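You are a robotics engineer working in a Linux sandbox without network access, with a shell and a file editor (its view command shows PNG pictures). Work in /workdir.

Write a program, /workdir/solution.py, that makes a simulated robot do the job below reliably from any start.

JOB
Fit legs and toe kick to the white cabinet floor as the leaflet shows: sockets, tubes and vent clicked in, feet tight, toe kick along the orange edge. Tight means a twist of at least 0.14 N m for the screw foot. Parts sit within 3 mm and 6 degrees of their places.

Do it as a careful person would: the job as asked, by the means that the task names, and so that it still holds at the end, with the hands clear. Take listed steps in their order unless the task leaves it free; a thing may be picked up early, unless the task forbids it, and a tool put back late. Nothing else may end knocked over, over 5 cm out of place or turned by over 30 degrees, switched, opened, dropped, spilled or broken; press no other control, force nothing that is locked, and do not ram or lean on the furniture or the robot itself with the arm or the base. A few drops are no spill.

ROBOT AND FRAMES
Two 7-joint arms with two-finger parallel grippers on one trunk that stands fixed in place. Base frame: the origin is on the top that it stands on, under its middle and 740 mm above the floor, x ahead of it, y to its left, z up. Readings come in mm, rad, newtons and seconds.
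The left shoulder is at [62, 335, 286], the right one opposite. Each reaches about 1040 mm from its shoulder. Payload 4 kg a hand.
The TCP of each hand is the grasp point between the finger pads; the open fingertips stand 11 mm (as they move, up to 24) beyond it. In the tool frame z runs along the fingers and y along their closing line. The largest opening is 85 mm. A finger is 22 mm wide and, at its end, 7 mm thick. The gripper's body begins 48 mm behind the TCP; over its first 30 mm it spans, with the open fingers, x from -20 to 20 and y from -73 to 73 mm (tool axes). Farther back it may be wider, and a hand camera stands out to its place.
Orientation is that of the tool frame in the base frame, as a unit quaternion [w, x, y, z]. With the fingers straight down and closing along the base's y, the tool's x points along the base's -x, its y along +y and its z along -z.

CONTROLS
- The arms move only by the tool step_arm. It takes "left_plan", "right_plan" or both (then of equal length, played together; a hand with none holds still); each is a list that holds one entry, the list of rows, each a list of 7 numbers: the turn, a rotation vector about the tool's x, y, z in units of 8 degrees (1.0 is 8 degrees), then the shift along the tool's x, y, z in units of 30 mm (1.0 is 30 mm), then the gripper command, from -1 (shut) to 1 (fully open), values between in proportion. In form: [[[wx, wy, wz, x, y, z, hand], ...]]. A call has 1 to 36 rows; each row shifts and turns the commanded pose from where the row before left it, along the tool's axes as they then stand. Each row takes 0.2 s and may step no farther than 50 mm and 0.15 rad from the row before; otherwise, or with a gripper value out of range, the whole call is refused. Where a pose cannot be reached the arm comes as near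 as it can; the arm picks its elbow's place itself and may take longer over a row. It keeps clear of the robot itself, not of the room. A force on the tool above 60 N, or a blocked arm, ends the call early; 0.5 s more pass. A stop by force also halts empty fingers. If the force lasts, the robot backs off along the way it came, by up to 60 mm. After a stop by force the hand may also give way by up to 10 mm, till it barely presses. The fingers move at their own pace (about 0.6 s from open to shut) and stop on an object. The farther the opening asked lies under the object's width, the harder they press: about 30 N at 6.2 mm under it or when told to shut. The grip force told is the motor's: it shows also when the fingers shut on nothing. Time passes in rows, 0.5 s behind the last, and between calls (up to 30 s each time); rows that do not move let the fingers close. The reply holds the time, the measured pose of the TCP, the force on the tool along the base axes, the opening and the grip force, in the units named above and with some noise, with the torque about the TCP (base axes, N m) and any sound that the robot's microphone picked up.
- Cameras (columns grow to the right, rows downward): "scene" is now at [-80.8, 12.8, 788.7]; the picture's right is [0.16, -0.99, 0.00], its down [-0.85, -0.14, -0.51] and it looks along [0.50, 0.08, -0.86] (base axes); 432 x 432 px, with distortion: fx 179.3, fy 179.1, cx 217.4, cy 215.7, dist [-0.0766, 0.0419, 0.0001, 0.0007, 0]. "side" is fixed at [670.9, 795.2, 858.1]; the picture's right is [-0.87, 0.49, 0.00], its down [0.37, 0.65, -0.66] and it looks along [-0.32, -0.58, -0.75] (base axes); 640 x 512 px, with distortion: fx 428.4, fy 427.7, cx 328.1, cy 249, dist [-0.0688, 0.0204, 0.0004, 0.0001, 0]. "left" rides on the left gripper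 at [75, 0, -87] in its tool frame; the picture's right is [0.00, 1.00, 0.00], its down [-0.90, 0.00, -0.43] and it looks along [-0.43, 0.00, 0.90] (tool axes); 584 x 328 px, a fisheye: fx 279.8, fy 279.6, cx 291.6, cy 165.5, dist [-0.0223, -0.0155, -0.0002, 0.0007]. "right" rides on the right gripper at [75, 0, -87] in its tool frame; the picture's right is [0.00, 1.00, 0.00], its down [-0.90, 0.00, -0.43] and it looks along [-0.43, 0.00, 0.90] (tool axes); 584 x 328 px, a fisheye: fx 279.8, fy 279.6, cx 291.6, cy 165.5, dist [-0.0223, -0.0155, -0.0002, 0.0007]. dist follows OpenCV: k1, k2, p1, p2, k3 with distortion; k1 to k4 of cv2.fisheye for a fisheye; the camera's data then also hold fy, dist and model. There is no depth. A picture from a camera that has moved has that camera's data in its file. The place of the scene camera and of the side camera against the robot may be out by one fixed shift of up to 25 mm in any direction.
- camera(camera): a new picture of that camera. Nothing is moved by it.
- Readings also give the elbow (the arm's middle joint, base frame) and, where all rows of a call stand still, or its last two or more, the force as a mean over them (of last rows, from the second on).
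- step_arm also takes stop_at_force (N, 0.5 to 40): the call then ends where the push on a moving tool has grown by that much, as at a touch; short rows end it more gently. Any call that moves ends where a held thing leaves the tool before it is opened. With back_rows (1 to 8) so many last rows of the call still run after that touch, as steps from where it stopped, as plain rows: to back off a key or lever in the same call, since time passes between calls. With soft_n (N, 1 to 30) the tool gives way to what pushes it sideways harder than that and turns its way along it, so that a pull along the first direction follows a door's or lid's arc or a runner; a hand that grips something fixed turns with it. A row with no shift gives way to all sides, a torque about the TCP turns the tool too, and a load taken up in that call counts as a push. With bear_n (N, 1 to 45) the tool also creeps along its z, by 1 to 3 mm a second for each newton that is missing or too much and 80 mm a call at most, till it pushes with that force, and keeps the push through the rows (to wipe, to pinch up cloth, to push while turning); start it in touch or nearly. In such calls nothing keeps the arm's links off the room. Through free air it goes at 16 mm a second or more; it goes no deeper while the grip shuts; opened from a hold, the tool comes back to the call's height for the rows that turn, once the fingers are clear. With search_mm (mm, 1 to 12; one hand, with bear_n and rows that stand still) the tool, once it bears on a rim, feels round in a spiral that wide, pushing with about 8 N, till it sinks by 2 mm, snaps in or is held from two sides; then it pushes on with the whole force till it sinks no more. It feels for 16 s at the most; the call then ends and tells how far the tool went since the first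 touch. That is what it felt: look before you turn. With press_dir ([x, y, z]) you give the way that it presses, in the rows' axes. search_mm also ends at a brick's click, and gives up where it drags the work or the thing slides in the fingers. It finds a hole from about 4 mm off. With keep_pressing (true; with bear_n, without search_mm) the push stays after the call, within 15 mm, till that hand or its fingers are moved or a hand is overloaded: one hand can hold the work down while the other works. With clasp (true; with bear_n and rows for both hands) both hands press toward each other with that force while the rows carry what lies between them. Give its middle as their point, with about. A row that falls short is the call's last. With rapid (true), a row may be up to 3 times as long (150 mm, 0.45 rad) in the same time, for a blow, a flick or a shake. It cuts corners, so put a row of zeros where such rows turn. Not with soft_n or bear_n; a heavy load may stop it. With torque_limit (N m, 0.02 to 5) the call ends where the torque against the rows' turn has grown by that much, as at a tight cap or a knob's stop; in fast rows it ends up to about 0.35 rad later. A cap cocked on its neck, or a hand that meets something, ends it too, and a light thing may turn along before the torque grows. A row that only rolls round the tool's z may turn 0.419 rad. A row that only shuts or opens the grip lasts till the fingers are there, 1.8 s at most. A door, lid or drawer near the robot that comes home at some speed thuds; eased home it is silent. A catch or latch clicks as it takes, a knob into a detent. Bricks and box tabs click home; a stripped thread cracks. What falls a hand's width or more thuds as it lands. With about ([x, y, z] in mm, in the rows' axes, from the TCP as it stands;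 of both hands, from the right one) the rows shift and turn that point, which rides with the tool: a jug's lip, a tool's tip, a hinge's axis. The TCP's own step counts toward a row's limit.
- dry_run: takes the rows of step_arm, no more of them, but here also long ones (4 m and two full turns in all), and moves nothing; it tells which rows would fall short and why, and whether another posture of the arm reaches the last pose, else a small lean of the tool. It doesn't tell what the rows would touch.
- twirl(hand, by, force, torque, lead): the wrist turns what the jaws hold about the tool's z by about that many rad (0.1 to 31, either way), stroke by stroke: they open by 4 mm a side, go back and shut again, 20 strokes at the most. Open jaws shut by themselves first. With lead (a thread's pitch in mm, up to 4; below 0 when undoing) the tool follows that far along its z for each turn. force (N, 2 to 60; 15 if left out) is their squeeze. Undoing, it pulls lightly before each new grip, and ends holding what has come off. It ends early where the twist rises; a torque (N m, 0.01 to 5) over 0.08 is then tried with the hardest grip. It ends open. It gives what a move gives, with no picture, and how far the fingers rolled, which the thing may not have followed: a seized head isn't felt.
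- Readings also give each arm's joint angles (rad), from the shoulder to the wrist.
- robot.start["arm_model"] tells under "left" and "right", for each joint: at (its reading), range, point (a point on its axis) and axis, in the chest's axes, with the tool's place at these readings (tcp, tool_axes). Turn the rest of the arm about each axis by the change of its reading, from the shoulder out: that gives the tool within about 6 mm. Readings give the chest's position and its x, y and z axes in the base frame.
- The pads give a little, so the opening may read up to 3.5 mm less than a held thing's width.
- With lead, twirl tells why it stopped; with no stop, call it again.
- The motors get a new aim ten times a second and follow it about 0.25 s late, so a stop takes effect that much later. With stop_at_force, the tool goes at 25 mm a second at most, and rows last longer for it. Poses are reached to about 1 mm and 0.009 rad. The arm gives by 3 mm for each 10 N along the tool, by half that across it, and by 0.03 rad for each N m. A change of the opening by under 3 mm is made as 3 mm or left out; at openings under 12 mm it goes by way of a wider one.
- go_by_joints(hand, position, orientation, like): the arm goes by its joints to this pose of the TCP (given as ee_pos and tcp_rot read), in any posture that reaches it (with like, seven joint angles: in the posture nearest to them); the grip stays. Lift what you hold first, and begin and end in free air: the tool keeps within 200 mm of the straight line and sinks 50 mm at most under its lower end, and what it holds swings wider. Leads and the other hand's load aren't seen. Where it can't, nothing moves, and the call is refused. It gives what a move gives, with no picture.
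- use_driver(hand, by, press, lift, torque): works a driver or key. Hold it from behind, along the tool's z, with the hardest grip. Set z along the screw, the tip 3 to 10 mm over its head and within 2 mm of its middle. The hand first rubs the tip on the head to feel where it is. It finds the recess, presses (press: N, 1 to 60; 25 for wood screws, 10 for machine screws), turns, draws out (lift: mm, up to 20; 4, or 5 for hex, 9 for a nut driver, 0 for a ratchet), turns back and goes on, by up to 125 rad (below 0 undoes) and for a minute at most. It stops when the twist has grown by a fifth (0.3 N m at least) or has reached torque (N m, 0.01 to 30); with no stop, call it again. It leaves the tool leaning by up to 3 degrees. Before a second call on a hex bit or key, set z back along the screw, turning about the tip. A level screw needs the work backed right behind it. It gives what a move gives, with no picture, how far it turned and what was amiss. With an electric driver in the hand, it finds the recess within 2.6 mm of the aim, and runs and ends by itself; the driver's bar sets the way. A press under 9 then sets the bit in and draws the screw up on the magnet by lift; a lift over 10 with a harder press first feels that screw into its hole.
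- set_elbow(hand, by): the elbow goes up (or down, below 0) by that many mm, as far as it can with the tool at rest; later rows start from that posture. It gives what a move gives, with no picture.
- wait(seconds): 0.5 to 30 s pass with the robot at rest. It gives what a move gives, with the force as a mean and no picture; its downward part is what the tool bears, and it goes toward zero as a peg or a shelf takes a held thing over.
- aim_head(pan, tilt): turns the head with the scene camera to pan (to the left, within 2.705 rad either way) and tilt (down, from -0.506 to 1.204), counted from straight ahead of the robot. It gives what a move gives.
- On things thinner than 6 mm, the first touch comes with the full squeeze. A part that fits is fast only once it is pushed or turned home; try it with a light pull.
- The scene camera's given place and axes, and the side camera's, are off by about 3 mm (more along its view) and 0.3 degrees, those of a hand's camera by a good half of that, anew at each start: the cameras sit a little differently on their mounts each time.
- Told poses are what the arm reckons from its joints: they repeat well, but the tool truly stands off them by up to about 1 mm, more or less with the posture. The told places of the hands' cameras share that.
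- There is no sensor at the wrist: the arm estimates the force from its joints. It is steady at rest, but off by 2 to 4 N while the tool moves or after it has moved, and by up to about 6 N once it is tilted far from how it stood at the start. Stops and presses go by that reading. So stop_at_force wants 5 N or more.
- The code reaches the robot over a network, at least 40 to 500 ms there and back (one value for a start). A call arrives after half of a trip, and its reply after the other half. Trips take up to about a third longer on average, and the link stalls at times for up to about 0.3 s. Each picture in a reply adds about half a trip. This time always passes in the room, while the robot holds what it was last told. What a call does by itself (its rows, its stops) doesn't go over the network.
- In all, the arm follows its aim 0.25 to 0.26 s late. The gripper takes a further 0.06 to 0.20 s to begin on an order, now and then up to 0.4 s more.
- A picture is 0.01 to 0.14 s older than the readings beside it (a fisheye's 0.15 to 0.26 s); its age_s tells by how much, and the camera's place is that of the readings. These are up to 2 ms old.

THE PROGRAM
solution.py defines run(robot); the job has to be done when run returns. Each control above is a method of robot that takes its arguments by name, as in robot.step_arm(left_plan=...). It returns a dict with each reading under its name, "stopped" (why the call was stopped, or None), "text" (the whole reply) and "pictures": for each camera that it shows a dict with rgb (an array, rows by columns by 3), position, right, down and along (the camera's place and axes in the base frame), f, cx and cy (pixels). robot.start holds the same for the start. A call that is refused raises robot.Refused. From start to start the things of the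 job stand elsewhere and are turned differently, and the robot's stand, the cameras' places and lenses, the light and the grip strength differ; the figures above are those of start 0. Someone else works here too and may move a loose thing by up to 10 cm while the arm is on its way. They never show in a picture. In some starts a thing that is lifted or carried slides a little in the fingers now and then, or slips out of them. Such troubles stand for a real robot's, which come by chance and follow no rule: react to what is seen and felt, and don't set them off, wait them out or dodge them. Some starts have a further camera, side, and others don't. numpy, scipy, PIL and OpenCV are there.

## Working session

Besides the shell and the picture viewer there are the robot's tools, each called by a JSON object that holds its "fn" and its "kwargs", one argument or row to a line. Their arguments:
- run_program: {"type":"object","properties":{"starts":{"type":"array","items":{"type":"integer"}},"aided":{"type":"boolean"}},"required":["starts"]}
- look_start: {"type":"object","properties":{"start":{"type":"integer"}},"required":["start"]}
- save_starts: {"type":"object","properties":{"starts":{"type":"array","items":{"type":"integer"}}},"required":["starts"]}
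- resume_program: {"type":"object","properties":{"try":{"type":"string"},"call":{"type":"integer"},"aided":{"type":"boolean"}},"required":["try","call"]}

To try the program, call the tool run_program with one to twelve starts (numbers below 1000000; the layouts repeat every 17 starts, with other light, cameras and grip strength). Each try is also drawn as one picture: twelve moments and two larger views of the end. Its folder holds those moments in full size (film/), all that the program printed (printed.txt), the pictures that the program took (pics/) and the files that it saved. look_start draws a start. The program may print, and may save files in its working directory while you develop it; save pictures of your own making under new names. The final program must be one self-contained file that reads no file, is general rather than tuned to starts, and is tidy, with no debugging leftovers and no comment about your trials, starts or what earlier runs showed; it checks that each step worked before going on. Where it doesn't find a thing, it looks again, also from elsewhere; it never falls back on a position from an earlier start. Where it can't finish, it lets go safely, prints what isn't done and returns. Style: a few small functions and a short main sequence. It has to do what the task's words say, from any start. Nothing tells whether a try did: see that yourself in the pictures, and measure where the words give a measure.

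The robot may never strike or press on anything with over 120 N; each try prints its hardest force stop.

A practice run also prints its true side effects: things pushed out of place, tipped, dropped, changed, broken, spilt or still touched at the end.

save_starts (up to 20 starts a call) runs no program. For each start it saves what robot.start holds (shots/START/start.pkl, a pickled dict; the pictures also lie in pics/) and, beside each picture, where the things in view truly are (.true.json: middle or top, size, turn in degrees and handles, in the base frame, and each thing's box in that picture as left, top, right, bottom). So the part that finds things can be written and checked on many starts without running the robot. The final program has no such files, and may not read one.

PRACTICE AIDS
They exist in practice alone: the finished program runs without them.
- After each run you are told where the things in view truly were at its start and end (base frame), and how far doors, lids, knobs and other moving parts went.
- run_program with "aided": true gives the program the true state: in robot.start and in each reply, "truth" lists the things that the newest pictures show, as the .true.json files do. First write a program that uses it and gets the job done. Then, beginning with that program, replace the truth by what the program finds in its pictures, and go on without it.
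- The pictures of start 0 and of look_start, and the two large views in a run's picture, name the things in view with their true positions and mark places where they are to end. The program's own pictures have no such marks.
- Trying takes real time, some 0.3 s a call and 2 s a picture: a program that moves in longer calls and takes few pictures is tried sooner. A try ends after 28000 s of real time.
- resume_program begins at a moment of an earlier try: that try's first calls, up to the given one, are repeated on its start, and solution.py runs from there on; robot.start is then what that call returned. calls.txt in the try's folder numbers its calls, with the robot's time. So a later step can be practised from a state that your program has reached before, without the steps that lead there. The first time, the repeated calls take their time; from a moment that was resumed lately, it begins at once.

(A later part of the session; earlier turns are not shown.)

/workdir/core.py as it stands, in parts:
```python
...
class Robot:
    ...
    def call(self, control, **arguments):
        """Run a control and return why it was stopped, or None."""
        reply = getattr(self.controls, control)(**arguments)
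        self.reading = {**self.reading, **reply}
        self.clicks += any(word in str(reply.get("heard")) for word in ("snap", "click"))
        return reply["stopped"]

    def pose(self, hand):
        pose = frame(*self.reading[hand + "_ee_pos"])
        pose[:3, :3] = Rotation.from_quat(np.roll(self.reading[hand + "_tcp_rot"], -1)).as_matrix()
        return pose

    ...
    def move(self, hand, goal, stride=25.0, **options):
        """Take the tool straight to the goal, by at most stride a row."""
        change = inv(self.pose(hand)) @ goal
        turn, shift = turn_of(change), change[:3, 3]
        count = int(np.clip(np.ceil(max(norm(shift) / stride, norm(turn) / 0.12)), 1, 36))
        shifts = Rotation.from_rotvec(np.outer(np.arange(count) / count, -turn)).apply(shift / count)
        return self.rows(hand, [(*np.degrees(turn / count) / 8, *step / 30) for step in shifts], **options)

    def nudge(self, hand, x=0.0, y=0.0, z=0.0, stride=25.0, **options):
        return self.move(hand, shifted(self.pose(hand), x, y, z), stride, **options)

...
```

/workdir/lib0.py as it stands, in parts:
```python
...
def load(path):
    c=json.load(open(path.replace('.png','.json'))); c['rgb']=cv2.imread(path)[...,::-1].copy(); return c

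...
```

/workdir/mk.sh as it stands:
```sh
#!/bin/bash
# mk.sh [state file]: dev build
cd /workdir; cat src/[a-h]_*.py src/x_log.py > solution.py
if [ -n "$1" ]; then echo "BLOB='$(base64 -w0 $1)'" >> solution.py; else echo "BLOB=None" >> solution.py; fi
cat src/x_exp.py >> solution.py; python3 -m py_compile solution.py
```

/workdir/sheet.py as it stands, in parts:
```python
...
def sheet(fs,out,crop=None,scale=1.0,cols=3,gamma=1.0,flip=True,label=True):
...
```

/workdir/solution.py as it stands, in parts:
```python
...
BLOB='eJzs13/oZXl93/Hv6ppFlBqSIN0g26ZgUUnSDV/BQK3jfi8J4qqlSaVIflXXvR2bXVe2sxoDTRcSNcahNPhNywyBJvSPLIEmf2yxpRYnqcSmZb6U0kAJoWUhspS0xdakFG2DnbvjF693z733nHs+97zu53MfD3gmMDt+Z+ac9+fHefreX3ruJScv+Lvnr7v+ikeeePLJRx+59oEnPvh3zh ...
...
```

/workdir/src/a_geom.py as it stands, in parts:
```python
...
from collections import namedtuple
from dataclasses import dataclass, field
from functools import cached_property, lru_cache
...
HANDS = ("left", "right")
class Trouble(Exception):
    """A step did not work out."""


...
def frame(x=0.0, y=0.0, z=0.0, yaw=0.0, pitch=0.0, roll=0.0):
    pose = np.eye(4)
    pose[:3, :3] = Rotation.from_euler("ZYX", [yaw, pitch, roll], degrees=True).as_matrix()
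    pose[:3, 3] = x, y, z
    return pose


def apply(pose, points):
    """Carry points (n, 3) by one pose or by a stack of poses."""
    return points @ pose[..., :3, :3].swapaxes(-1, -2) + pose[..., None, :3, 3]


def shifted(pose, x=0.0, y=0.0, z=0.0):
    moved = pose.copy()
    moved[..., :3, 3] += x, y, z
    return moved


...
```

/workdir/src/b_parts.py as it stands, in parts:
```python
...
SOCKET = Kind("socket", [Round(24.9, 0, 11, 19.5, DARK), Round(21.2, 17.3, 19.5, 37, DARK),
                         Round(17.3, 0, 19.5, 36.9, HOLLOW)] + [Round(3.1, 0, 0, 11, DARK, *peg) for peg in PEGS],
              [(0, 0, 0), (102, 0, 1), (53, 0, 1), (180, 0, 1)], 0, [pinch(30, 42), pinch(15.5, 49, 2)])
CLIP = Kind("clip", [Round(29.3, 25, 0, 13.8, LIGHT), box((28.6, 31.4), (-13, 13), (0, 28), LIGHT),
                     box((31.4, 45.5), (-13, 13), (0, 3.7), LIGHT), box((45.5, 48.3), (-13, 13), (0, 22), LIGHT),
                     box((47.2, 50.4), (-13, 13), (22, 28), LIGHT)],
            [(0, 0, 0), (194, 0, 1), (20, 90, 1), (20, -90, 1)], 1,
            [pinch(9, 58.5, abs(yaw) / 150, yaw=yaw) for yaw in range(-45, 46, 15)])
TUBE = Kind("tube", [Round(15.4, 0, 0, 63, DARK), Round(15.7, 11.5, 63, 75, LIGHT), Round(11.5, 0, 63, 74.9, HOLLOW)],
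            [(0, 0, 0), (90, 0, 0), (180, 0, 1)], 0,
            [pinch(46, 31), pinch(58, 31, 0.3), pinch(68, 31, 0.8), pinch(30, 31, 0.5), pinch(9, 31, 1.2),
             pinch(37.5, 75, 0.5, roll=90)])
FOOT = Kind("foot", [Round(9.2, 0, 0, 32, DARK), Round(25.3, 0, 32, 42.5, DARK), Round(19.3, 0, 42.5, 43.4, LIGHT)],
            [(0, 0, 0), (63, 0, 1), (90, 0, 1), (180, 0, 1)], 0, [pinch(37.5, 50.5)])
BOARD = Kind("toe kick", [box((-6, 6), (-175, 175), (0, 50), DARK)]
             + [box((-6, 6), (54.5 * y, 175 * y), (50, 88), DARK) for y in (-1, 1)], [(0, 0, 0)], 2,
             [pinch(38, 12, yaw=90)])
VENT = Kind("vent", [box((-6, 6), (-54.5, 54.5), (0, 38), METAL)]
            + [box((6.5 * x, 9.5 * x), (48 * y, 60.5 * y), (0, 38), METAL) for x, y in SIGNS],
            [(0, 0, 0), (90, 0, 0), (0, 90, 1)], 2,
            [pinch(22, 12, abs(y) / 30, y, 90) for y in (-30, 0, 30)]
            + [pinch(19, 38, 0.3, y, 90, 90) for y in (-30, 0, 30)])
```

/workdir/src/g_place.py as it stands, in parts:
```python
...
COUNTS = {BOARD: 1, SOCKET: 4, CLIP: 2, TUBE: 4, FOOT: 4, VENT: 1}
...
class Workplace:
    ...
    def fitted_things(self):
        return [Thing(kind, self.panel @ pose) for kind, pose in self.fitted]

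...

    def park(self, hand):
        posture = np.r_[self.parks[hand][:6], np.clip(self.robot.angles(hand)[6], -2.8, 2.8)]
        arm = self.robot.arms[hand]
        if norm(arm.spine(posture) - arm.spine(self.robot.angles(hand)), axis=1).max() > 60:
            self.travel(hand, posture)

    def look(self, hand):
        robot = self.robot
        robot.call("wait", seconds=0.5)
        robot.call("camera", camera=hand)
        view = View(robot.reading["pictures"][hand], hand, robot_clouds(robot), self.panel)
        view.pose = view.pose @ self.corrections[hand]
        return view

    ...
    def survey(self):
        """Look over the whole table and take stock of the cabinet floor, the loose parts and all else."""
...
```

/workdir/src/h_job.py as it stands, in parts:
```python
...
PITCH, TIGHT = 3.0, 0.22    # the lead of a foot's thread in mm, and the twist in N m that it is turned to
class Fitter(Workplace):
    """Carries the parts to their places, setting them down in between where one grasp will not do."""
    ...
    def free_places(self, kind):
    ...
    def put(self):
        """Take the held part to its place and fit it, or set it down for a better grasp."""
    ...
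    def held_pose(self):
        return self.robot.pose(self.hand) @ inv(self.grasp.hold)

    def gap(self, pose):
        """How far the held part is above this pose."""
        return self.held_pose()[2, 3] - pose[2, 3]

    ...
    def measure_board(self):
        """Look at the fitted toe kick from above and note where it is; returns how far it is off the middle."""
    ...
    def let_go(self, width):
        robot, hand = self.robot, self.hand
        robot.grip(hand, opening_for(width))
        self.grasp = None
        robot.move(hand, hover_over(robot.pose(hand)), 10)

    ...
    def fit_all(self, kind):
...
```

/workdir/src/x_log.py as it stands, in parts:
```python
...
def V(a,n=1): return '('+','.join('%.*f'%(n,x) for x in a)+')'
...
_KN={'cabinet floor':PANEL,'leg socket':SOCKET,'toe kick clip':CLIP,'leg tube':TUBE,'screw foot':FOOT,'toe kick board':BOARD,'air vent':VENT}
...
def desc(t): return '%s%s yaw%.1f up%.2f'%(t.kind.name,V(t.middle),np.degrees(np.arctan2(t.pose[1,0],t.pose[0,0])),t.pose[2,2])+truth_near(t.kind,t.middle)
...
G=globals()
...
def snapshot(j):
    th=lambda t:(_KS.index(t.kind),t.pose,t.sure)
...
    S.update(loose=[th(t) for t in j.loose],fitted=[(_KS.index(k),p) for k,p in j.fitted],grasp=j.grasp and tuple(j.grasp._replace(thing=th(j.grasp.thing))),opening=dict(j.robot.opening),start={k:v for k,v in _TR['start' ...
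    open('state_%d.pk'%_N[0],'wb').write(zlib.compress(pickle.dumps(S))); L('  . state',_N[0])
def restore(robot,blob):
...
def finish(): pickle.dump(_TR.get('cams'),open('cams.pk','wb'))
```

```bash
cd /workdir; cat src/h_job.py src/x_log.py src/x_exp.py; cat sm.sh lg.sh
```

```text
# ---------------------------------------------------------------- the job

Grasp = namedtuple("Grasp", "cost thing hand hold width posture may_fit")
SEATS = {SOCKET: 7.0, CLIP: 18.0, TUBE: 24.5, FOOT: 71.3, BOARD: 21.7, VENT: 71.7}     # the height of each when fitted
DEPTHS = {SOCKET: 11.0, CLIP: 8.5, TUBE: 19.5, FOOT: 28.2, BOARD: 24.3, VENT: 38.0}    # and that of its seat's rim above it
PITCH, TIGHT = 3.0, 0.22    # the lead of a foot's thread in mm, and the twist in N m that it is turned to


class Fitter(Workplace):
    """Carries the parts to their places, setting them down in between where one grasp will not do."""

    def __init__(self, controls):
        super().__init__(controls)
        self.grasp = None       # by which a part is held
        self.hand = HANDS[0]    # the one at work
        self.examined = None    # the vent, once it is known which way up it is
        self.shunned = []       # tool poses at which a grasp has failed

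    def cloud(self, hand):
        """Points round the gripper and on what it holds, in the tool frame."""
        if self.grasp is None or hand != self.hand:
            return super().cloud(hand)
        return np.vstack([super().cloud(hand), apply(inv(self.grasp.hold), self.grasp.thing.kind.points[::3])])

    def free_places(self, kind):
        if kind is CLIP:
            places = [frame(x, y, SEATS[kind], 180) for x, y in LEGS if x < 0]
        elif kind is BOARD:
            places = [frame(-97.5, 0, SEATS[kind])]
        elif kind is VENT:
            places = [frame(*dict(self.fitted).get(BOARD, np.eye(4))[:2, 3], SEATS[kind])]
        else:
            places = [frame(x, y, SEATS[kind]) for x, y in LEGS]
        return [place for place in places
                if not any(k is kind and norm((pose - place)[:2, 3]) < 10 for k, pose in self.fitted)]

    def stopovers(self, kind, relief):
        """Resting poses on free ground within reach of both arms, and what speaks against each."""
        cells = Relief.cells()
        reach = np.array([norm(cells - arm.shoulder[:2], axis=-1) for arm in self.robot.arms.values()])
        ground = (relief.heights == support_under(self.panel, cells)) & (relief.heights == 0)
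        room = Relief.CELL * cv2.distanceTransform(ground.astype(np.uint8), cv2.DIST_L2, 5)
        room[(reach.min(0) < 260) | (reach.max(0) > 680)] = 0
        size, spots = norm(kind.points - kind.middle, axis=1).max(), []
        if relief.height(level_points(self.panel[:2, 3] + (size + 10) * np.array(SIGNS + [(0, 0)]), 0)).max() <= PANEL_TOP:
            spots.append((*self.panel[:2, 3], PANEL_TOP))
        while len(spots) < 2 and room.max() > size + 25:
            spot = cells[np.unravel_index(room.argmax(), room.shape)]
            spots.append((*spot, 0))
            room[norm(cells - spot, axis=-1) < 150] = 0
        ways = [(frame(*spot, yaw) @ rest, 0.8 * unusual) for spot in spots
                for rest, (_, _, unusual) in zip(kind.rests, kind.leans) for yaw in kind.yaws(rest, 45)]
        return [pose for pose, _ in ways], np.array([cost for _, cost in ways])

    def outlook(self, kind, relief, with_stopovers):
        """Poses to take the part to, the cost that is left from each, and that left from each grasp of each hand."""
        places = [self.panel @ place for place in self.free_places(kind)]
        stops, drawbacks = self.stopovers(kind, relief) if with_stopovers else ([], np.zeros(0))
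        holds, widths, grasp_costs = kind.grasps
        costs = {hand: found.costs.min(2) for hand, found in options(kind, places + stops, relief, self.arms()).items()}
        for table in costs.values():
            table[:len(places), ~may_fit_with(kind, holds, widths)] = np.inf
        left = np.r_[np.zeros(len(places)), np.full(len(stops), np.inf)]
        for _ in range(4):
            onward = {hand: grasp_costs + (table + left[:, None]).min(0) for hand, table in costs.items()}
            again = np.min([(costs[hand] + onward[hand]).min(1) for hand in HANDS], axis=0)
            left[len(places):] = 1.8 + drawbacks + again[len(places):]
        return places + stops, left, onward

    def best_grasp(self, thing, with_stopovers):
        relief, kind = self.relief(thing), thing.kind
        onward, grasps = self.outlook(kind, relief, with_stopovers)[2], []
        holds, widths, _ = kind.grasps
        for hand, found in options(kind, [thing.pose], relief, self.arms()).items():
            moves = abs(found.postures[0] - self.robot.angles(hand)).max(-1)
            costs = found.costs[0] + onward[hand][:, None] + 0.08 * moves + 0.4 * (hand != self.hand)
            for tool in self.shunned:
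                costs += 1.5 * (abs((found.tools[0] - tool)[..., :3, :] / [0.3, 0.3, 0.3, 10]).max((-1, -2)) < 1)
            i, spin = np.unravel_index(costs.argmin(), costs.shape)
            grasps.append(Grasp(costs[i, spin], thing, hand, inv(thing.pose) @ found.tools[0, i, spin], widths[i],
                                found.postures[0, i, spin], may_fit_with(kind, holds, widths)[i]))
        return min(grasps, key=lambda grasp: grasp.cost)

    def choose(self, kind):
        """The best grasp on any loose part of this kind."""
        things = [thing for thing in self.loose if thing.kind is kind]
        for with_stopovers in (False, True):
            best = min((self.best_grasp(thing, with_stopovers) for thing in things), key=lambda grasp: grasp.cost)
            if best.cost < (np.inf if with_stopovers else 3.0):
                return best
        self.doubted += things
        self.loose = [thing for thing in self.loose if thing not in things]
        raise Trouble(f"no way to grasp a {kind.name}")

    def approach(self, kind):
        """Go over a loose part and look again. Returns the grasp, or None if the look calls for another plan."""
        if not any(thing.kind is kind for thing in self.loose):
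            return self.survey()
        grasp = self.choose(kind)
        thing, self.hand = grasp.thing, grasp.hand
        self.park(other(self.hand))
        self.robot.grip(self.hand, opening_for(grasp.width))
        if kind is VENT and thing is not self.examined and abs(thing.pose[2, 0]) > 0.9:
            return self.examine(thing)
        self.travel(self.hand, grasp.posture)
        planned = thing.pose
        if not self.confirm(self.look(self.hand), thing):
            return None
        change = inv(planned) @ thing.pose
        cost = tool_costs((thing.pose @ grasp.hold)[None], np.array([grasp.width]), self.relief(thing), -1)[0]
        return grasp if norm(change[:3, 3]) < 10 and norm(turn_of(change)) < 0.2 and cost < np.inf else None

    def confirm(self, view, thing):
        """Correct the thing's pose by this close view. If it or a part near it has gone, seek that and return False."""
        self.clutter[bare_cells([view], self.panel)] = 0
        pose, share = fit_resting([view], thing, (1.5, 1.5, 3) if thing.sure else (3, 3, 5))
        lost = self.missing(view)
        if share > (0.25 if thing.sure else 0.5):
            thing.pose, lost = pose, [part for part in lost if part is not thing or share < 0.5]
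        else:
            lost.insert(0, thing)
        for part in lost[:1]:
            self.loose.remove(part)
            self.doubted.append(part)
            self.seek(view.hand, part.kind, part.middle)
        return not lost

    def examine(self, vent):
        """Look at a flat vent from one end to see which way up it is."""
        level = frame(*vent.middle, yaw=np.degrees(np.arctan2(vent.pose[1, 1], vent.pose[0, 1])))
        ends, leans, rises = lattice((0, 180), (15, 0, 30), (75, 105)).reshape(-1, 3).T
        tools = np.array([level @ frame(yaw=end) @ frame(-50, 0, rise, pitch=180 - lean)
                          for end, lean, rise in zip(ends, leans, rises)])
        view = self.look_from(self.hand, tools, abs(leans - 15) / 10 + rises / 20)
        if view is None or self.confirm(view, vent):
            self.examined = vent
            if view and not chamfer_is_down(view, vent.pose):
                vent.pose = vent.pose @ frame(z=38, roll=180)

    def pick(self, kind):
        """Take a loose part and lift it."""
        grasp = self.approach(kind)
        if grasp is None:
            return
        robot, hand, tool = self.robot, self.hand, grasp.thing.pose @ grasp.hold
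        robot.move(hand, tool, 5, stop_at_force=12)
        miss = inv(tool) @ robot.pose(hand)
        if norm(miss[:3, 3]) < 3:
            robot.grip(hand, 0)
        if abs(robot.width(hand) - grasp.width) > 4:
            self.shunned.append(tool)
            grasp.thing.sure = False
            self.let_go(grasp.width)
            raise Trouble(f"the fingers did not get hold of the {kind.name}")
        self.loose.remove(grasp.thing)
        miss = inv(tool) @ robot.pose(hand)     # the pads centre and square the part along their closing line
        self.grasp = grasp._replace(hold=grasp.hold @ frame(miss[0, 3], 0, miss[2, 3], pitch=np.degrees(turn_of(miss)[1])))
        robot.move(hand, hover_over(robot.pose(hand)), 6)
        self.check_held()
        self.look_in_hand(self.look(hand), first=True)

    def check_held(self):
        if self.robot.width(self.hand) < self.grasp.width - 6:
            raise Trouble(f"the {self.grasp.thing.kind.name} has slipped out")

    def look_in_hand(self, view, first=False):
        """Correct the hold by the view."""
        kind, hold, tool = self.grasp.thing.kind, self.grasp.hold, self.robot.pose(self.hand)
        spin = 2 if kind is CLIP or not first else 0.01
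        kept, share = fit_held(view, kind, tool, hold, (0.5, 0.5, 0.2, 0.2, spin))
        hold = kept if first else hold
        if first and kind is SOCKET:
            hold = frame(yaw=-peg_turn(view, tool @ inv(hold))) @ hold
            hold, share = fit_held(view, kind, tool, hold, (0.3, 0.3, 0.1, 0.2, 2))
        self.grasp = self.grasp._replace(hold=hold)

    def destination(self):
        """Where to take the held part: its pose there, the arm's posture over it, and whether that is its place."""
        grasp, relief = self.grasp, self.relief()
        kind, count = grasp.thing.kind, len(self.free_places(grasp.thing.kind))
        for with_stopovers in (False, True)[not grasp.may_fit:]:
            poses, left, _ = self.outlook(kind, relief, with_stopovers)
            found = options(kind, poses, relief, self.arms([self.hand]), grasp)[self.hand]
            moves = abs(found.postures[:, 0] - self.robot.angles(self.hand)).max(-1)
            costs = found.costs[:, 0] + left[:, None] + 0.08 * moves
            costs[:count] += 0 if grasp.may_fit else np.inf
            if kind is SOCKET:
                costs[:count, np.arange(24) % 6 > 0] = np.inf
            i, spin = np.unravel_index(costs.argmin(), costs.shape)
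            if np.isfinite(costs[i, spin]):
                return found.tools[i, 0, spin] @ inv(grasp.hold), found.postures[i, 0, spin], i < count
        raise Trouble(f"no place to take the {kind.name} to")

    def put(self):
        """Take the held part to its place and fit it, or set it down for a better grasp."""
        robot, hand, kind = self.robot, self.hand, self.grasp.thing.kind
        pose, posture, final = self.destination()
        self.travel(hand, posture)
        view = self.look(hand)
        self.check_held()
        self.look_in_hand(view)
        if not final:
            robot.move(hand, shifted(pose @ self.grasp.hold, z=15), 5, stop_at_force=8)
            robot.move(hand, shifted(pose @ self.grasp.hold, z=-1), 2, stop_at_force=6)
            self.check_held()
            self.grasp.thing.pose, self.grasp.thing.sure = pose, True
            self.loose.append(self.grasp.thing)
            return self.let_go(self.grasp.width)
        place = inv(self.panel) @ pose
        view.hide(apply(self.held_pose(), kind.points))
        if self.follow_panel(view) > 10:
            return
        self.grasp = self.grasp._replace(may_fit=False)     # if this fails, it is set down and taken anew
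        seat = {CLIP: self.slip_on, FOOT: self.screw_in, BOARD: self.slip_on}.get(kind, self.snap_in)
        seat(self.panel @ place, DEPTHS[kind])
        self.fitted.append((kind, min(self.free_places(kind), key=lambda free: norm((free - place)[:2, 3]))))
        self.let_go(self.grasp.width)

    def held_pose(self):
        return self.robot.pose(self.hand) @ inv(self.grasp.hold)

    def gap(self, pose):
        """How far the held part is above this pose."""
        return self.held_pose()[2, 3] - pose[2, 3]

    def lower_into(self, pose, depth):
        """Lower the held part into its seat, feeling round about if it lands on the rim."""
        robot, hand = self.robot, self.hand
        goal = pose @ self.grasp.hold
        if not robot.move(hand, shifted(goal, z=depth + 3), 5, stop_at_force=9):
            robot.move(hand, shifted(goal, z=-2), 2, stop_at_force=9)
        for options in ({}, {"search_mm": 3}):
            self.check_held()
            if self.gap(pose) > depth - 3:
                robot.press(hand, 12, **options)

    def snap_in(self, pose, depth):
        """Push the held part home till it clicks; between two attempts it may settle in the opened fingers."""
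        robot, hand, clicks = self.robot, self.hand, self.robot.clicks
        self.lower_into(pose, depth)
        for force in (22, 32, 0, 22, 36):
            if robot.clicks > clicks:
                return
            if force:
                robot.press(hand, force)
            elif self.gap(pose) < depth - 2:
                robot.grip(hand, self.grasp.width + 6)
                robot.grip(hand, 0)
            else:
                break
        if robot.clicks == clicks:
            raise Trouble(f"the {self.grasp.thing.kind.name} did not click")

    def slip_on(self, pose, depth):
        """Lower the held part to the bottom of a seat that it only rests in."""
        self.lower_into(pose, depth)
        if self.gap(pose) > 2:
            self.robot.press(self.hand, 8)
        if self.gap(pose) > 4:
            raise Trouble(f"the {self.grasp.thing.kind.name} does not go all the way down")

    def screw_in(self, pose, depth):
        """Put the held foot into its tube and turn it till it is tight."""
        self.lower_into(pose, depth)
        if self.gap(pose) > depth - 8:
            raise Trouble("the foot does not go into its tube")
        for _ in range(3):
            stopped = self.robot.call("twirl", hand=self.hand, by=24, force=20, torque=TIGHT, lead=PITCH)
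            if stopped and "rose" in stopped:
                return
        raise Trouble("the foot does not get tight")

    def measure_board(self):
        """Look at the fitted toe kick from above and note where it is; returns how far it is off the middle."""
        view = self.look_down(self.hand, *apply(self.panel, np.array([[-60.0, 0, 0]]))[0, :2], 370)
        if view is None:
            raise Trouble("the toe kick cannot be looked at")
        front = [(kind, pose) for kind, pose in self.fitted if kind in (BOARD, VENT)]
        self.fitted = [entry for entry in self.fitted if entry[0] not in (BOARD, VENT)]
        board = dict(front)[BOARD]
        self.follow_panel(view)
        (x, y), share, _ = fit([view], BOARD, lambda _, values: self.panel @ shifted(board, *values), (0.5, 3))
        self.fitted += [(kind, shifted(pose, x, y)) for kind, pose in front]
        return board[1, 3] + y, share

    def let_go(self, width):
        robot, hand = self.robot, self.hand
        robot.grip(hand, opening_for(width))
        self.grasp = None
        robot.move(hand, hover_over(robot.pose(hand)), 10)

    def recover(self):
        """After a trouble: get the hand into free air, and look for the part if it has been dropped."""
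        robot, hand = self.robot, self.hand
        room = self.relief().clearance(robot.pose(hand)[None], self.cloud(hand))[0]
        if room < 30:
            robot.nudge(hand, z=min(40 - room, 90), stride=5)
        if self.grasp and robot.width(hand) < self.grasp.width - 6:
            kind, self.grasp = self.grasp.thing.kind, None
            robot.grip(hand, 60)
            self.seek(hand, kind, robot.pose(hand)[:3, 3])

    def fit_all(self, kind):
        for _ in range(12 + 8 * COUNTS[kind]):
            if not self.free_places(kind):
                return
            try:
                self.put() if self.grasp else self.pick(kind)
            except Trouble as trouble:
                print(f"Trying again: {trouble}.")
                self.recover()
        raise Trouble(f"a {kind.name} could not be fitted")

# ---- DEV LOGGING
import pickle,time,sys,zlib,base64,traceback
_F=open('log.txt','w'); _N=[0]; _J=[None]; _TR={}
def L(*a): _F.write(" ".join(map(str,a))+"\n"); _F.flush()
def V(a,n=1): return '('+','.join('%.*f'%(n,x) for x in a)+')'
def PD(T): return V(T[:3,3])+V(np.degrees(turn_of(T)))
_KN={'cabinet floor':PANEL,'leg socket':SOCKET,'toe kick clip':CLIP,'leg tube':TUBE,'screw foot':FOOT,'toe kick board':BOARD,'air vent':VENT}
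_call=Robot.call
def _c(s,control,**a):
    _N[0]+=1; t=time.time()
    try: r=getattr(s.controls,control)(**a)
    except s.controls.Refused as e: L(_N[0],control,'REFUSED',e,V(a.get('like',[]),2)); raise
    s.reading={**s.reading,**r}; s.clicks+=any(w in str(r.get('heard')) for w in('snap','click'))
    h=a.get('hand') or a.get('camera') or ('left' if 'left_plan' in a else 'right' if 'right_plan' in a else _J[0].hand); R=s.reading
    ex={k:v for k,v in r.items() if not k.startswith(('left_','right_','chest','head','stopped_','stopped ')) and k not in('text','pictures','time_s','truth') and v is not None and 'joints allow' not in k}
    for k in [k for k in ex if k.startswith('stopp') and k!='stopped']: ex.pop(k)
    if 'stopped' in ex: ex['stopped']=ex['stopped'].replace('the force on the tool changed by as much as was asked','F').split('; the commanded')[0].replace('stopped in ','').replace(' hand)',')')
    o={k:v for k,v in a.items() if k not in('left_plan','right_plan','hand','camera','position','orientation','like','seconds','press_dir')}
    if control=='camera':
        _TR['t']=r.get('truth') or []; _TR['n']=_N[0]; L(_N[0],'cam',h)
        _TR.setdefault('cams',{})[_N[0]]={k:v for k,v in R.items() if k not in('pictures','text','arm_model')}
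    elif control!='wait' or ex: L(_N[0],'%.0f'%R['time_s'],control[:4],h[0],V(R[h+'_ee_pos']),'F'+V(R[h+'_ft_force'],0),'w%.1f'%R[h+'_width']+(' dq'+V(R[h+'_joint angles']-np.array(a['like']),1) if 'like' in a and abs(R[h+'_joint angles']-np.array(a['like'])).max()>0.15 else ''),' '.join('%s=%s'%(k[:4],v) for k,v in o.items()),' '.join('%s:%s'%(k[:5],v) for k,v in ex.items())[:330])
    return r['stopped']
Robot.call=_c
def truth_near(kind,p):
    c=[(norm(np.array(t['centre'])-p),t) for t in _TR.get('t',[]) if _KN.get(t['name']) is kind]
    if not c: return ''
    d,t=min(c,key=lambda x:x[0]); return ' T%s y%s t%s'%(V(p-t['centre']),t['yaw'],t['tilt']) if d<40 else ''
def desc(t): return '%s%s yaw%.1f up%.2f'%(t.kind.name,V(t.middle),np.degrees(np.arctan2(t.pose[1,0],t.pose[0,0])),t.pose[2,2])+truth_near(t.kind,t.middle)
def wrap(o,n,f):
    g=getattr(o,n) if not isinstance(o,dict) else o[n]
    def w(*a,**k):
        t=time.time(); r=g(*a,**k); m=f(r,*a,**k)
        if m: L('  .',n,m,'[%.0fs]'%(time.time()-t) if time.time()-t>3 else '')
        return r
    setattr(o,n,w) if not isinstance(o,dict) else o.__setitem__(n,w)
G=globals()
wrap(G,'fit_held',lambda r,v,k,tool,hold,sp:'%.2f d%s %s'%(r[1],PD(inv(r[0])@hold),desc(Thing(k,tool@inv(r[0])))))
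wrap(G,'chamfer_is_down',lambda r,*a:str(r))
wrap(G,'peg_turn',lambda r,*a:str(r))
wrap(G,'fit_resting',lambda r,vs,t,*a:sys._getframe(2).f_code.co_name not in('find','seek_panel') and '%.2f d%s %s'%(r[1],V((r[0]-t.pose)[:3,3]),desc(Thing(PANEL if t.kind.name==PANEL.name else t.kind,r[0]))))
wrap(G,'calibrate',lambda r,vs,p:'%d %s L%s R%s'%(len(vs),PD(r[0]),PD(r[1]['left']),PD(r[1]['right'])))
wrap(Search,'find',lambda r,s,k,*a:k.name+' '+' '.join('%.2f(%d,%d,%d)'%(m,*t.middle[:2],round(10*t.pose[2,2])) for m,t in r[:7]))
wrap(Workplace,'take_stock',lambda r,s,v:'; '.join('%s%s'%(t.kind.name[:4],V(t.middle,0)) for t in s.loose))
wrap(Fitter,'choose',lambda r,s,k:'%.1f %s %s fit=%s w%.0f toolz%s hold%s'%(r.cost,r.hand,desc(r.thing),r.may_fit,r.width,V((r.thing.pose@r.hold)[:3,2],2),V(r.hold[:3,3],0)))
wrap(Fitter,'destination',lambda r,s:'%s final=%s q%s'%(desc(Thing(s.grasp.thing.kind,r[0])),r[2],V(r[1])))
_ti=Trouble.__init__
def _t(s,*a): _ti(s,*a); L('  !! TROUBLE',*a)
Trouble.__init__=_t
_KS=[PANEL,SOCKET,CLIP,TUBE,FOOT,BOARD,VENT]
def snapshot(j):
    th=lambda t:(_KS.index(t.kind),t.pose,t.sure)
    S={k:v for k,v in vars(j).items() if k not in('robot','loose','fitted','grasp','fixed','doubted','examined')}
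    S.update(loose=[th(t) for t in j.loose],fitted=[(_KS.index(k),p) for k,p in j.fitted],grasp=j.grasp and tuple(j.grasp._replace(thing=th(j.grasp.thing))),opening=dict(j.robot.opening),start={k:v for k,v in _TR['start'].items() if k!='pictures'},n=_N[0])
    open('state_%d.pk'%_N[0],'wb').write(zlib.compress(pickle.dumps(S))); L('  . state',_N[0])
def restore(robot,blob):
    S=pickle.loads(zlib.decompress(base64.b64decode(blob))); now=robot.start
    class C:
        start=S.pop('start')
    j=Fitter(C); j.robot.controls=robot; j.robot.reading={**C.start,**now}; j.robot.opening=S.pop('opening'); _N[0]=S.pop('n'); _TR['start']=C.start
    th=lambda t:Thing(_KS[t[0]],*t[1:])
    vars(j).update(S); j.loose=[th(t) for t in j.loose]; j.fitted=[(_KS[k],p) for k,p in j.fitted]
    if j.grasp: j.grasp=Grasp(*j.grasp); j.grasp=j.grasp._replace(thing=th(j.grasp.thing))
    _J[0]=j; return j
_fi=Fitter.__init__
def _f(s,c): _fi(s,c); _J[0]=s; _TR['start']=c.start
Fitter.__init__=_f
for _n in ('pick','put'):
    def _mk(g):
        def w(s,*a,**k): snapshot(s); return g(s,*a,**k)
        return w
    setattr(Fitter,_n,_mk(getattr(Fitter,_n)))
def finish(): pickle.dump(_TR.get('cams'),open('cams.pk','wb'))

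def _seat(self,kind,pose):
    robot,hand=self.robot,self.hand; goal=pose@self.grasp.hold
    gap=lambda t:L('  . gap',t,V(self.held_pose()[:3,3]-pose[:3,3]),'clicks',robot.clicks)
    if kind in (BOARD,VENT): robot.move(hand,shifted(goal,z=DEPTHS[kind]+6),5,stop_at_force=10); self.look(hand)
    if kind in (SOCKET,TUBE,VENT): self.snap_in(pose,DEPTHS[kind]); gap('snap'); return
    self.lower_into(pose,DEPTHS[kind]); gap('in')
    if kind is FOOT:
        self.look(hand)
        for i in range(4):
            robot.call('twirl',hand=hand,by=12,force=20,torque=0.2,lead=2.5); gap('twirl'); self.look(hand)
            L('  . gap',truth_near(FOOT,pose[:3,3]+[0,0,21.7]),robot.reading.get('stopped'))
    elif kind is CLIP:
        robot.press(hand,8); gap('press')
    else:
        for f in (10,20,30): robot.press(hand,f); gap('press%d'%f)
Fitter.seat=_seat
_lg=Fitter.let_go
def _lg2(s,w):
    _lg(s,w); s.look(s.hand)
    if s.fitted: t=s.fitted_things()[-1]; L('  . gap after',desc(t))
Fitter.let_go=_lg2
def print(*a): pass
def run(robot):
    j=restore(robot,BLOB) if BLOB else Fitter(robot)
    try:
        if not BLOB:
            for h in HANDS: j.robot.nudge(h,z=max(0,350-j.robot.pose(h)[2,3]),stride=40)
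            j.survey()
        for kind in (SOCKET,CLIP,TUBE,FOOT,BOARD,VENT): j.fit_all(kind)
        snapshot(j)
    except Exception: L(traceback.format_exc()[-600:])
    finish()
#!/bin/bash
grep "choose\|gap\|TROUBLE\|destin\|heard\|Error\|sear=" /workdir/runs/$1*/log.txt | cut -c1-${2:-165} | sed 's/^  . //' | uniq
#!/bin/bash
# lg.sh run from to : compact log
awk -v a=$2 -v b=$3 '{ if ($1 ~ /^[0-9]+$/) n=$1; if (n>=a && n<=b) print }' /workdir/runs/$1*/log.txt | grep -v " cam \| state " | cut -c1-${4:-200}
```

View /workdir/start0/pics/000_side.png

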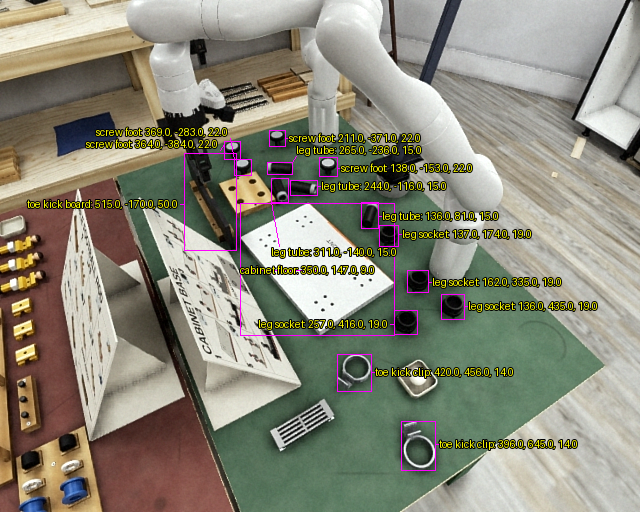

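```bash
cd /workdir; ls v | head -80; ls runs; ls runs/001*/pics | head -30
```

```text
a.png
a0.png
a12.png
a6.png
b.png
cal0.pkl
sides0.png
sides1.png
sides2.png
002_start0
003_start0
004_start0
005_start7
006_start0
007_start0
008_start0
009_start0
010_start0
010_start10
010_start3
010_start4
011_start0
011_start12
011_start6
012_start0
013_start0
014_start0
015_start0
016_start0
017_start0
018_start0
019_start0ls: cannot access 'runs/001*/pics': No such file or directory
```

```bash
cd /workdir; ls runs/002_start0/pics runs/003_start0/pics | head -60; cat sheet.py | head -30; cat dev.py; cat t_see.py
```

```text
runs/002_start0/pics:
000_left.json
000_left.png
000_right.json
000_right.png
000_scene.json
000_scene.png
000_side.json
000_side.png
003_left.json
003_left.png
006_left.json
006_left.png
008_left.json
008_left.png
010_left.json
010_left.png
013_left.json
013_left.png
015_left.json
015_left.png
017_left.json
017_left.png
020_left.json
020_left.png
022_left.json
022_left.png
025_left.json
025_left.png

runs/003_start0/pics:
000_left.json
000_left.png
000_right.json
000_right.png
000_scene.json
000_scene.png
000_side.json
000_side.png
004_left.json
004_left.png
006_left.json
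006_left.png
009_left.json
009_left.png
011_left.json
011_left.png
014_left.json
014_left.png
017_left.json
017_left.png
020_left.json
020_left.png
022_left.json
022_left.png
026_left.json
026_left.png
028_left.json
028_left.png
032_right.json
import sys,glob,cv2,numpy as np
def sheet(fs,out,crop=None,scale=1.0,cols=3,gamma=1.0,flip=True,label=True):
    T=[]
    for f in fs:
        im=cv2.imread(f)
        if flip and ('left' in f.split('/')[-1] or 'right' in f.split('/')[-1]): im=im[::-1,::-1]
        if crop: im=im[crop[1]:crop[3],crop[0]:crop[2]]
        im=cv2.resize(im,None,fx=scale,fy=scale,interpolation=cv2.INTER_CUBIC)
        im=(255*(im/255.)**gamma).astype(np.uint8)
        if label: cv2.putText(im,f.split('/')[-1][:-4],(5,18),cv2.FONT_HERSHEY_SIMPLEX,0.55,(0,255,255),1)
        T.append(im)
    grid(T,out,cols)
def grid(T,out,cols=3):
    h=max(t.shape[0] for t in T); w=max(t.shape[1] for t in T)
    T=[np.pad(t,((0,h-t.shape[0]),(0,w-t.shape[1]),(0,0))) for t in T]
    while len(T)%cols: T.append(np.zeros_like(T[0]))
    cv2.imwrite(out,np.vstack([np.hstack(T[k:k+cols]) for k in range(0,len(T),cols)]))
import os,json,glob,re,sys,pickle,numpy as np,cv2
src=''.join(open(f).read() for f in sorted(glob.glob('/workdir/src/[a-h]_*.py')))
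open('/workdir/core.py','w').write(src)
from core import *
np.set_printoptions(precision=2,suppress=True,linewidth=170)
CAM=np.eye(4); CAM[:3,:3]=np.array([[0,1,0],[-0.9034,0,-0.4288],[-0.4288,0,0.9034]]).T; CAM[:3,3]=75,0,-87
def loadview(f,width=85):
    c=json.load(open(f[:-4]+'.json')); c['rgb']=cv2.imread(f)[...,::-1].copy()
    v=View(c,'left' if 'left' in f else 'right',[]); v.tool=v.pose@inv(CAM); v.name=f
    v.hidden=[apply(v.tool,c) for c in finger_clouds(width)]+[s.skin(20) for s in MAST]+[Round(50,0,0,345,ROBOT,60,y).skin(30) for y in (-330,330)]
    return v
def overlay(v,items,half=None,scale=4,gamma=0.7,mask=True,centre=None,dots=True):
    im=(255*(v.picture['rgb'][...,::-1]/255.)**gamma).astype(np.uint8)
    k,p=items[0]; uv=v.project(apply(p,k.points)); c=(uv.min(0)+uv.max(0))/2 if centre is None else np.array(centre)
    if half is None: half=int(np.ptp(uv,axis=0).max()/2+12); scale=200/half
    M=np.array([[scale,0,scale*(half-c[0])],[0,scale,scale*(half-c[1])]],float); n=int(2*half*scale)
    o=cv2.warpAffine(im,M,(n,n),flags=cv2.INTER_CUBIC)
    if mask:
        m=cv2.warpAffine(v.free,M,(n,n)); cs,_=cv2.findContours((m>0.5).astype(np.uint8),cv2.RETR_LIST,cv2.CHAIN_APPROX_NONE); cv2.drawContours(o,cs,-1,(255,128,0),1)
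    for k,p in items if dots else []:
        pts=outline(v,k,p)[0]
        for u in v.project(apply(p,pts))@M[:,:2].T+M[:,2]: cv2.circle(o,(int(round(u[0]*16)),int(round(u[1]*16))),20,(0,0,255),-1,cv2.LINE_AA,4)
    return o
def label(o,t): cv2.putText(o,t,(3,14),cv2.FONT_HERSHEY_SIMPLEX,0.45,(0,255,255),1); return o
from sheet import grid
KN={'cabinet floor':PANEL,'leg socket':SOCKET,'toe kick clip':CLIP,'leg tube':TUBE,'screw foot':FOOT,'toe kick board':BOARD}
def truething(t):
    k=KN.get(t['name'],VENT); x,y,z=t['centre']; yaw=t['yaw']; z0=t['foot_top_z'][0]; h=t['foot_top_z'][1]-z0
    if k is TUBE: r=k.rests[1 if h<40 else 0]
    elif k is VENT: r=k.rests[1 if h<30 else 0]
    else: r=k.rests[0]
    return Thing(k,frame(x,y,z0,yaw+{PANEL:90,BOARD:90,VENT:90,CLIP:-90}.get(k,0))@r)
def truths(i):
    from truth import things
    return [truething(t) for t in things(i)]
from dev import *
import zlib
def state(run,n):
    S=pickle.loads(zlib.decompress(open(glob.glob(f'runs/{run}*/state_{n}.pk')[0],'rb').read())); return S
def view(run,n,S=None,width=85):
    f=[f for f in glob.glob(f'runs/{run}*/pics/{n:03d}_*.png') if 'left' in f or 'right' in f][0]
    v=loadview(f,width)
    if S: v.pose=v.pose@S['corrections'][v.hand]; v.lay_panel(S['panel'])
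    return v
KS=[PANEL,SOCKET,CLIP,TUBE,FOOT,BOARD,VENT]
def job(run,n):
    S=state(run,n)
    class C: start=S.pop('start')
    j=Fitter(C); j.robot.opening=S.pop('opening'); S.pop('n'); th=lambda t:Thing(KS[t[0]],*t[1:])
    vars(j).update(S); j.loose=[th(t) for t in j.loose]; j.fitted=[(KS[k],p) for k,p in j.fitted]
    if j.grasp: j.grasp=Grasp(*j.grasp); j.grasp=j.grasp._replace(thing=th(j.grasp.thing))
    return j
def relief_img(j,x0,x1,y0,y1,s=3):
    H=j.relief().heights; a=((np.array([[x0,y0],[x1,y1]])-Relief.CORNER)/2).astype(int)
    h=H[a[0,0]:a[1,0],a[0,1]:a[1,1]][::-1,::-1]
    return cv2.resize(cv2.applyColorMap(np.clip(h*3,0,255).astype(np.uint8),cv2.COLORMAP_TURBO),None,fx=s,fy=s,interpolation=0)
def ortho(views,x0,x1,y0,y1,z,s=1.5):
    c=level_points(lattice(np.arange(x1,x0,-1/s),np.arange(y1,y0,-1/s)),z); out=0; W=1e-9
    for v in views:
        d=norm(v.eye-c,axis=-1); px=v.project(c); w=((v.eye[2]-z)/d)**24*(400/d)**2*sample(v.free,px)
        out=out+w[...,None]*sample(v.picture['rgb'],px); W=W+w[...,None]
    return (255*(out/W/255)**0.7).astype(np.uint8)[...,::-1].copy()
def held_view(run,n):
    """view for log call n, with the robot's readings, and the job state before it"""
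    cams=pickle.load(open(glob.glob(f'runs/{run}*/cams.pk')[0],'rb')); R=cams[n]
    ns=sorted(int(f.split('_')[-1][:-3]) for f in glob.glob(f'runs/{run}*/state_*.pk'))
    j=job(run,max(k for k in ns if k<n)); j.robot.reading={**j.robot.reading,**R}
    fs=sorted(glob.glob(f'runs/{run}*/pics/*_left.json')+glob.glob(f'runs/{run}*/pics/*_right.json'))
    fs=[f for f in fs if '/000_' not in f and 'true' not in f]
    f=sorted(fs,key=lambda f:int(f.split('/')[-1].split('_')[0]))[sorted(cams).index(n)-len(cams)]
    c=json.load(open(f)); c['rgb']=cv2.imread(f[:-4]+'png')[...,::-1].copy(); h='left' if 'left' in f else 'right'
    v=View(c,h,robot_clouds(j.robot),j.panel); v.pose=v.pose@j.corrections[h]; v.tool=j.robot.pose(h)
    later=[k for k in ns if k>=n]; v.after=job(run,later[0]) if later else None
    return v,j
```

View /workdir/start0/pics/000_scene.png

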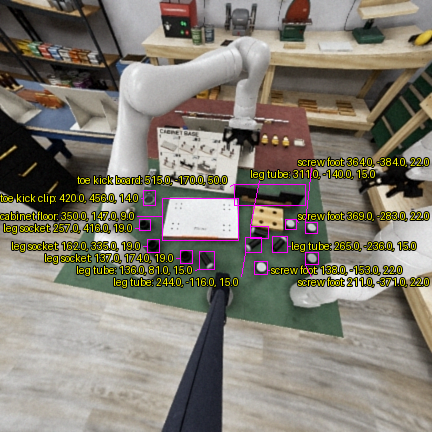

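```bash
cd /workdir; python3 -c "
from sheet import *
fs=sorted(glob.glob('runs/002_start0/pics/0[0-9][0-9]_left.png'))[1:]
sheet(fs,'v/a.png',scale=0.8,cols=3)
"
```

```text
(no output)
```

View /workdir/v/a.png

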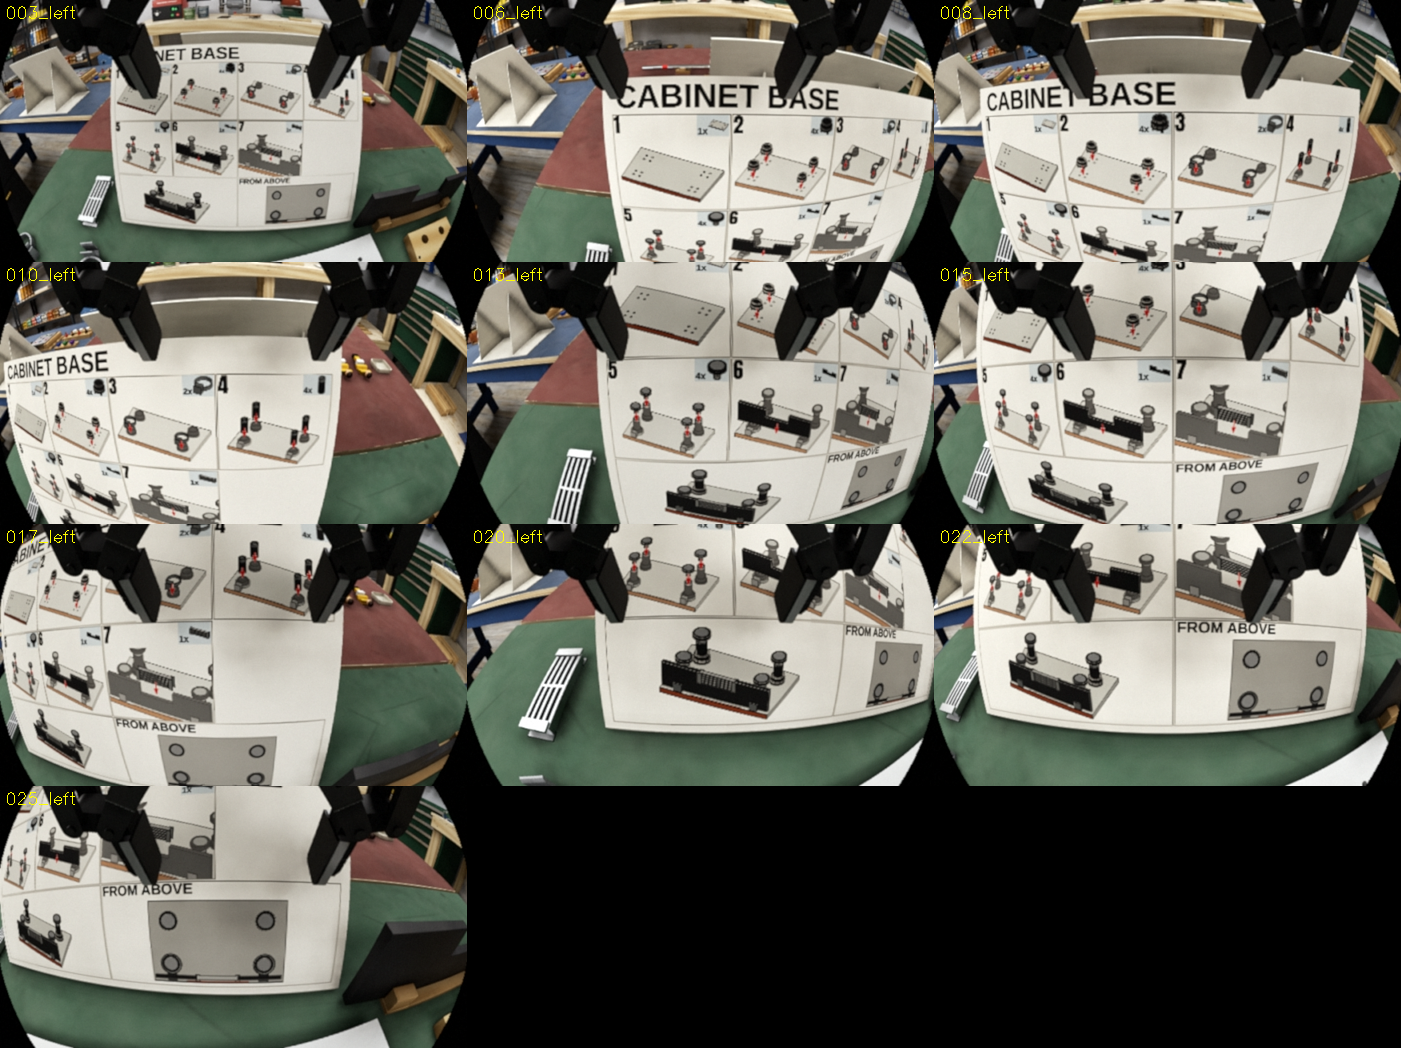

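```bash
cd /workdir; python3 - <<'E'
import re
p='src/h_job.py'; s=open(p).read()
s=s.replace('''        for _ in range(3):
            stopped = self.robot.call("twirl", hand=self.hand, by=24, force=20, torque=TIGHT, lead=PITCH)
            if stopped and "rose" in stopped:
                return
        raise Trouble("the foot does not get tight")
''','''        for _ in range(4):
            stopped = self.robot.call("twirl", hand=self.hand, by=24, force=20, torque=TIGHT, lead=PITCH)
            if stopped and "rose" in stopped and self.gap(pose) < 3.5:
                return
        self.let_go(self.grasp.width)
        raise Defeat("a foot does not get tight")
''')
s+='''
    def withdraw(self):
        """Set down what is still held, and take both hands away."""
        if self.grasp:
            self.grasp = self.grasp._replace(may_fit=False)
            with suppress(Trouble):
                self.put()
        if self.grasp:
            self.robot.nudge(self.hand, z=-self.robot.pose(self.hand)[2, 3], stride=5, stop_at_force=6)
            self.let_go(self.grasp.width)
        for hand in HANDS:
            with suppress(Trouble):
                self.park(hand)


def run(robot):
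    fitter = Fitter(robot)
    try:
        fitter.raise_hands()
        fitter.survey()
        for kind in (SOCKET, CLIP, TUBE, FOOT, BOARD, VENT):
            fitter.fit_all(kind)
        print("All parts are fitted.")
    except (Trouble, Defeat) as trouble:
        left = [f"{kind.name} x{len(fitter.free_places(kind))}" for kind in COUNTS if fitter.free_places(kind)]
        print(f"Not finished: {trouble}. Not fitted: {', '.join(left) or 'nothing'}.")
    fitter.withdraw()
'''
s=s.replace('raise Trouble(f"a {kind.name} could not be fitted")','raise Defeat(f"a {kind.name} could not be fitted")')
open(p,'w').write(s)
p='src/a_geom.py'; s=open(p).read()
s=s.replace('''    """A step did not work out."""
''','''    """A step did not work out, and may be tried again."""


class Defeat(Exception):
    """The job cannot be finished."""
''').replace("from dataclasses","from contextlib import suppress\nfrom dataclasses")
open(p,'w').write(s)
p='src/g_place.py'; s=open(p).read()
s=s.replace('''    def park(self, hand):''','''    def raise_hands(self):
        for hand in HANDS:
            self.robot.nudge(hand, z=max(0, 350 - self.robot.pose(hand)[2, 3]), stride=40)

    def park(self, hand):''')
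open(p,'w').write(s)
E
cat > src/x_exp.py <<'E'

def _after(name):
    g=getattr(Fitter,name)
    def w(s,pose,depth):
        c=s.robot.clicks
        if s.grasp.thing.kind in (BOARD,VENT): s.robot.move(s.hand,shifted(pose@s.grasp.hold,z=depth+6),5,stop_at_force=10); s.look(s.hand)
        try: return g(s,pose,depth)
        finally:
            if s.grasp: L('  . gap',name,V(s.held_pose()[:3,3]-pose[:3,3]),'clicks',s.robot.clicks-c)
    setattr(Fitter,name,w)
for _n in ('snap_in','slip_on','screw_in'): _after(_n)
def rel():
    T=_TR.get('t',[]); P=[t for t in T if t['name']=='cabinet floor']
    if not P: return ''
    P=P[0]; F=frame(*P['centre'][:2],0,P['yaw']+90); out=[]
    if F[:3,0]@_J[0].panel[:3,0]<0: F=F@frame(yaw=180)
    for t in T:
        if _KN.get(t['name'],VENT if 'vent' in t['name'] else None) in (CLIP,BOARD,VENT):
            out.append('%s%s y%.0f t%s'%(t['name'][-5:],V(apply(inv(F),np.array([t['centre']]))[0]),(t['yaw']-P['yaw']+90)%180-90,t['tilt']))
    return ' '.join(out)
_lg=Fitter.let_go
def _lg2(s,w):
    _lg(s,w); s.look(s.hand)
    if s.fitted: t=s.fitted_things()[-1]; L('  . gap after',desc(t))
Fitter.let_go=_lg2
_fa=Fitter.fit_all
def _fa2(s,kind):
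    _fa(s,kind)
    if kind in (BOARD,VENT): r=s.measure_board(); L('  . gap measured',V(r,2),V(dict(s.fitted)[BOARD][:3,3]),rel())
Fitter.fit_all=_fa2
def print(*a): L('  . gap PRINT',*a)
_run=run
def run(robot):
    if BLOB:
        j=restore(robot,BLOB); j.raise_hands=lambda:0; sv=j.survey
        def once(): j.survey=sv
        j.survey=once; G['Fitter']=lambda r:j
    try: _run(robot); snapshot(_J[0])
    except Exception: L('Error',traceback.format_exc()[-600:])
    finish()
E
./mk.sh; python3 -c "
import json;t=json.load(open('shots/0/pics/000_side.true.json'));print([x['name'] for x in (t if isinstance(t,list) else t['things'])])"
```

```text
['cabinet floor', 'toe kick clip', 'toe kick clip', 'toe kick board', 'leg socket', 'leg tube', 'screw foot', 'leg socket', 'leg tube', 'screw foot', 'leg socket', 'leg tube', 'screw foot', 'leg socket', 'leg tube', 'screw foot']
```

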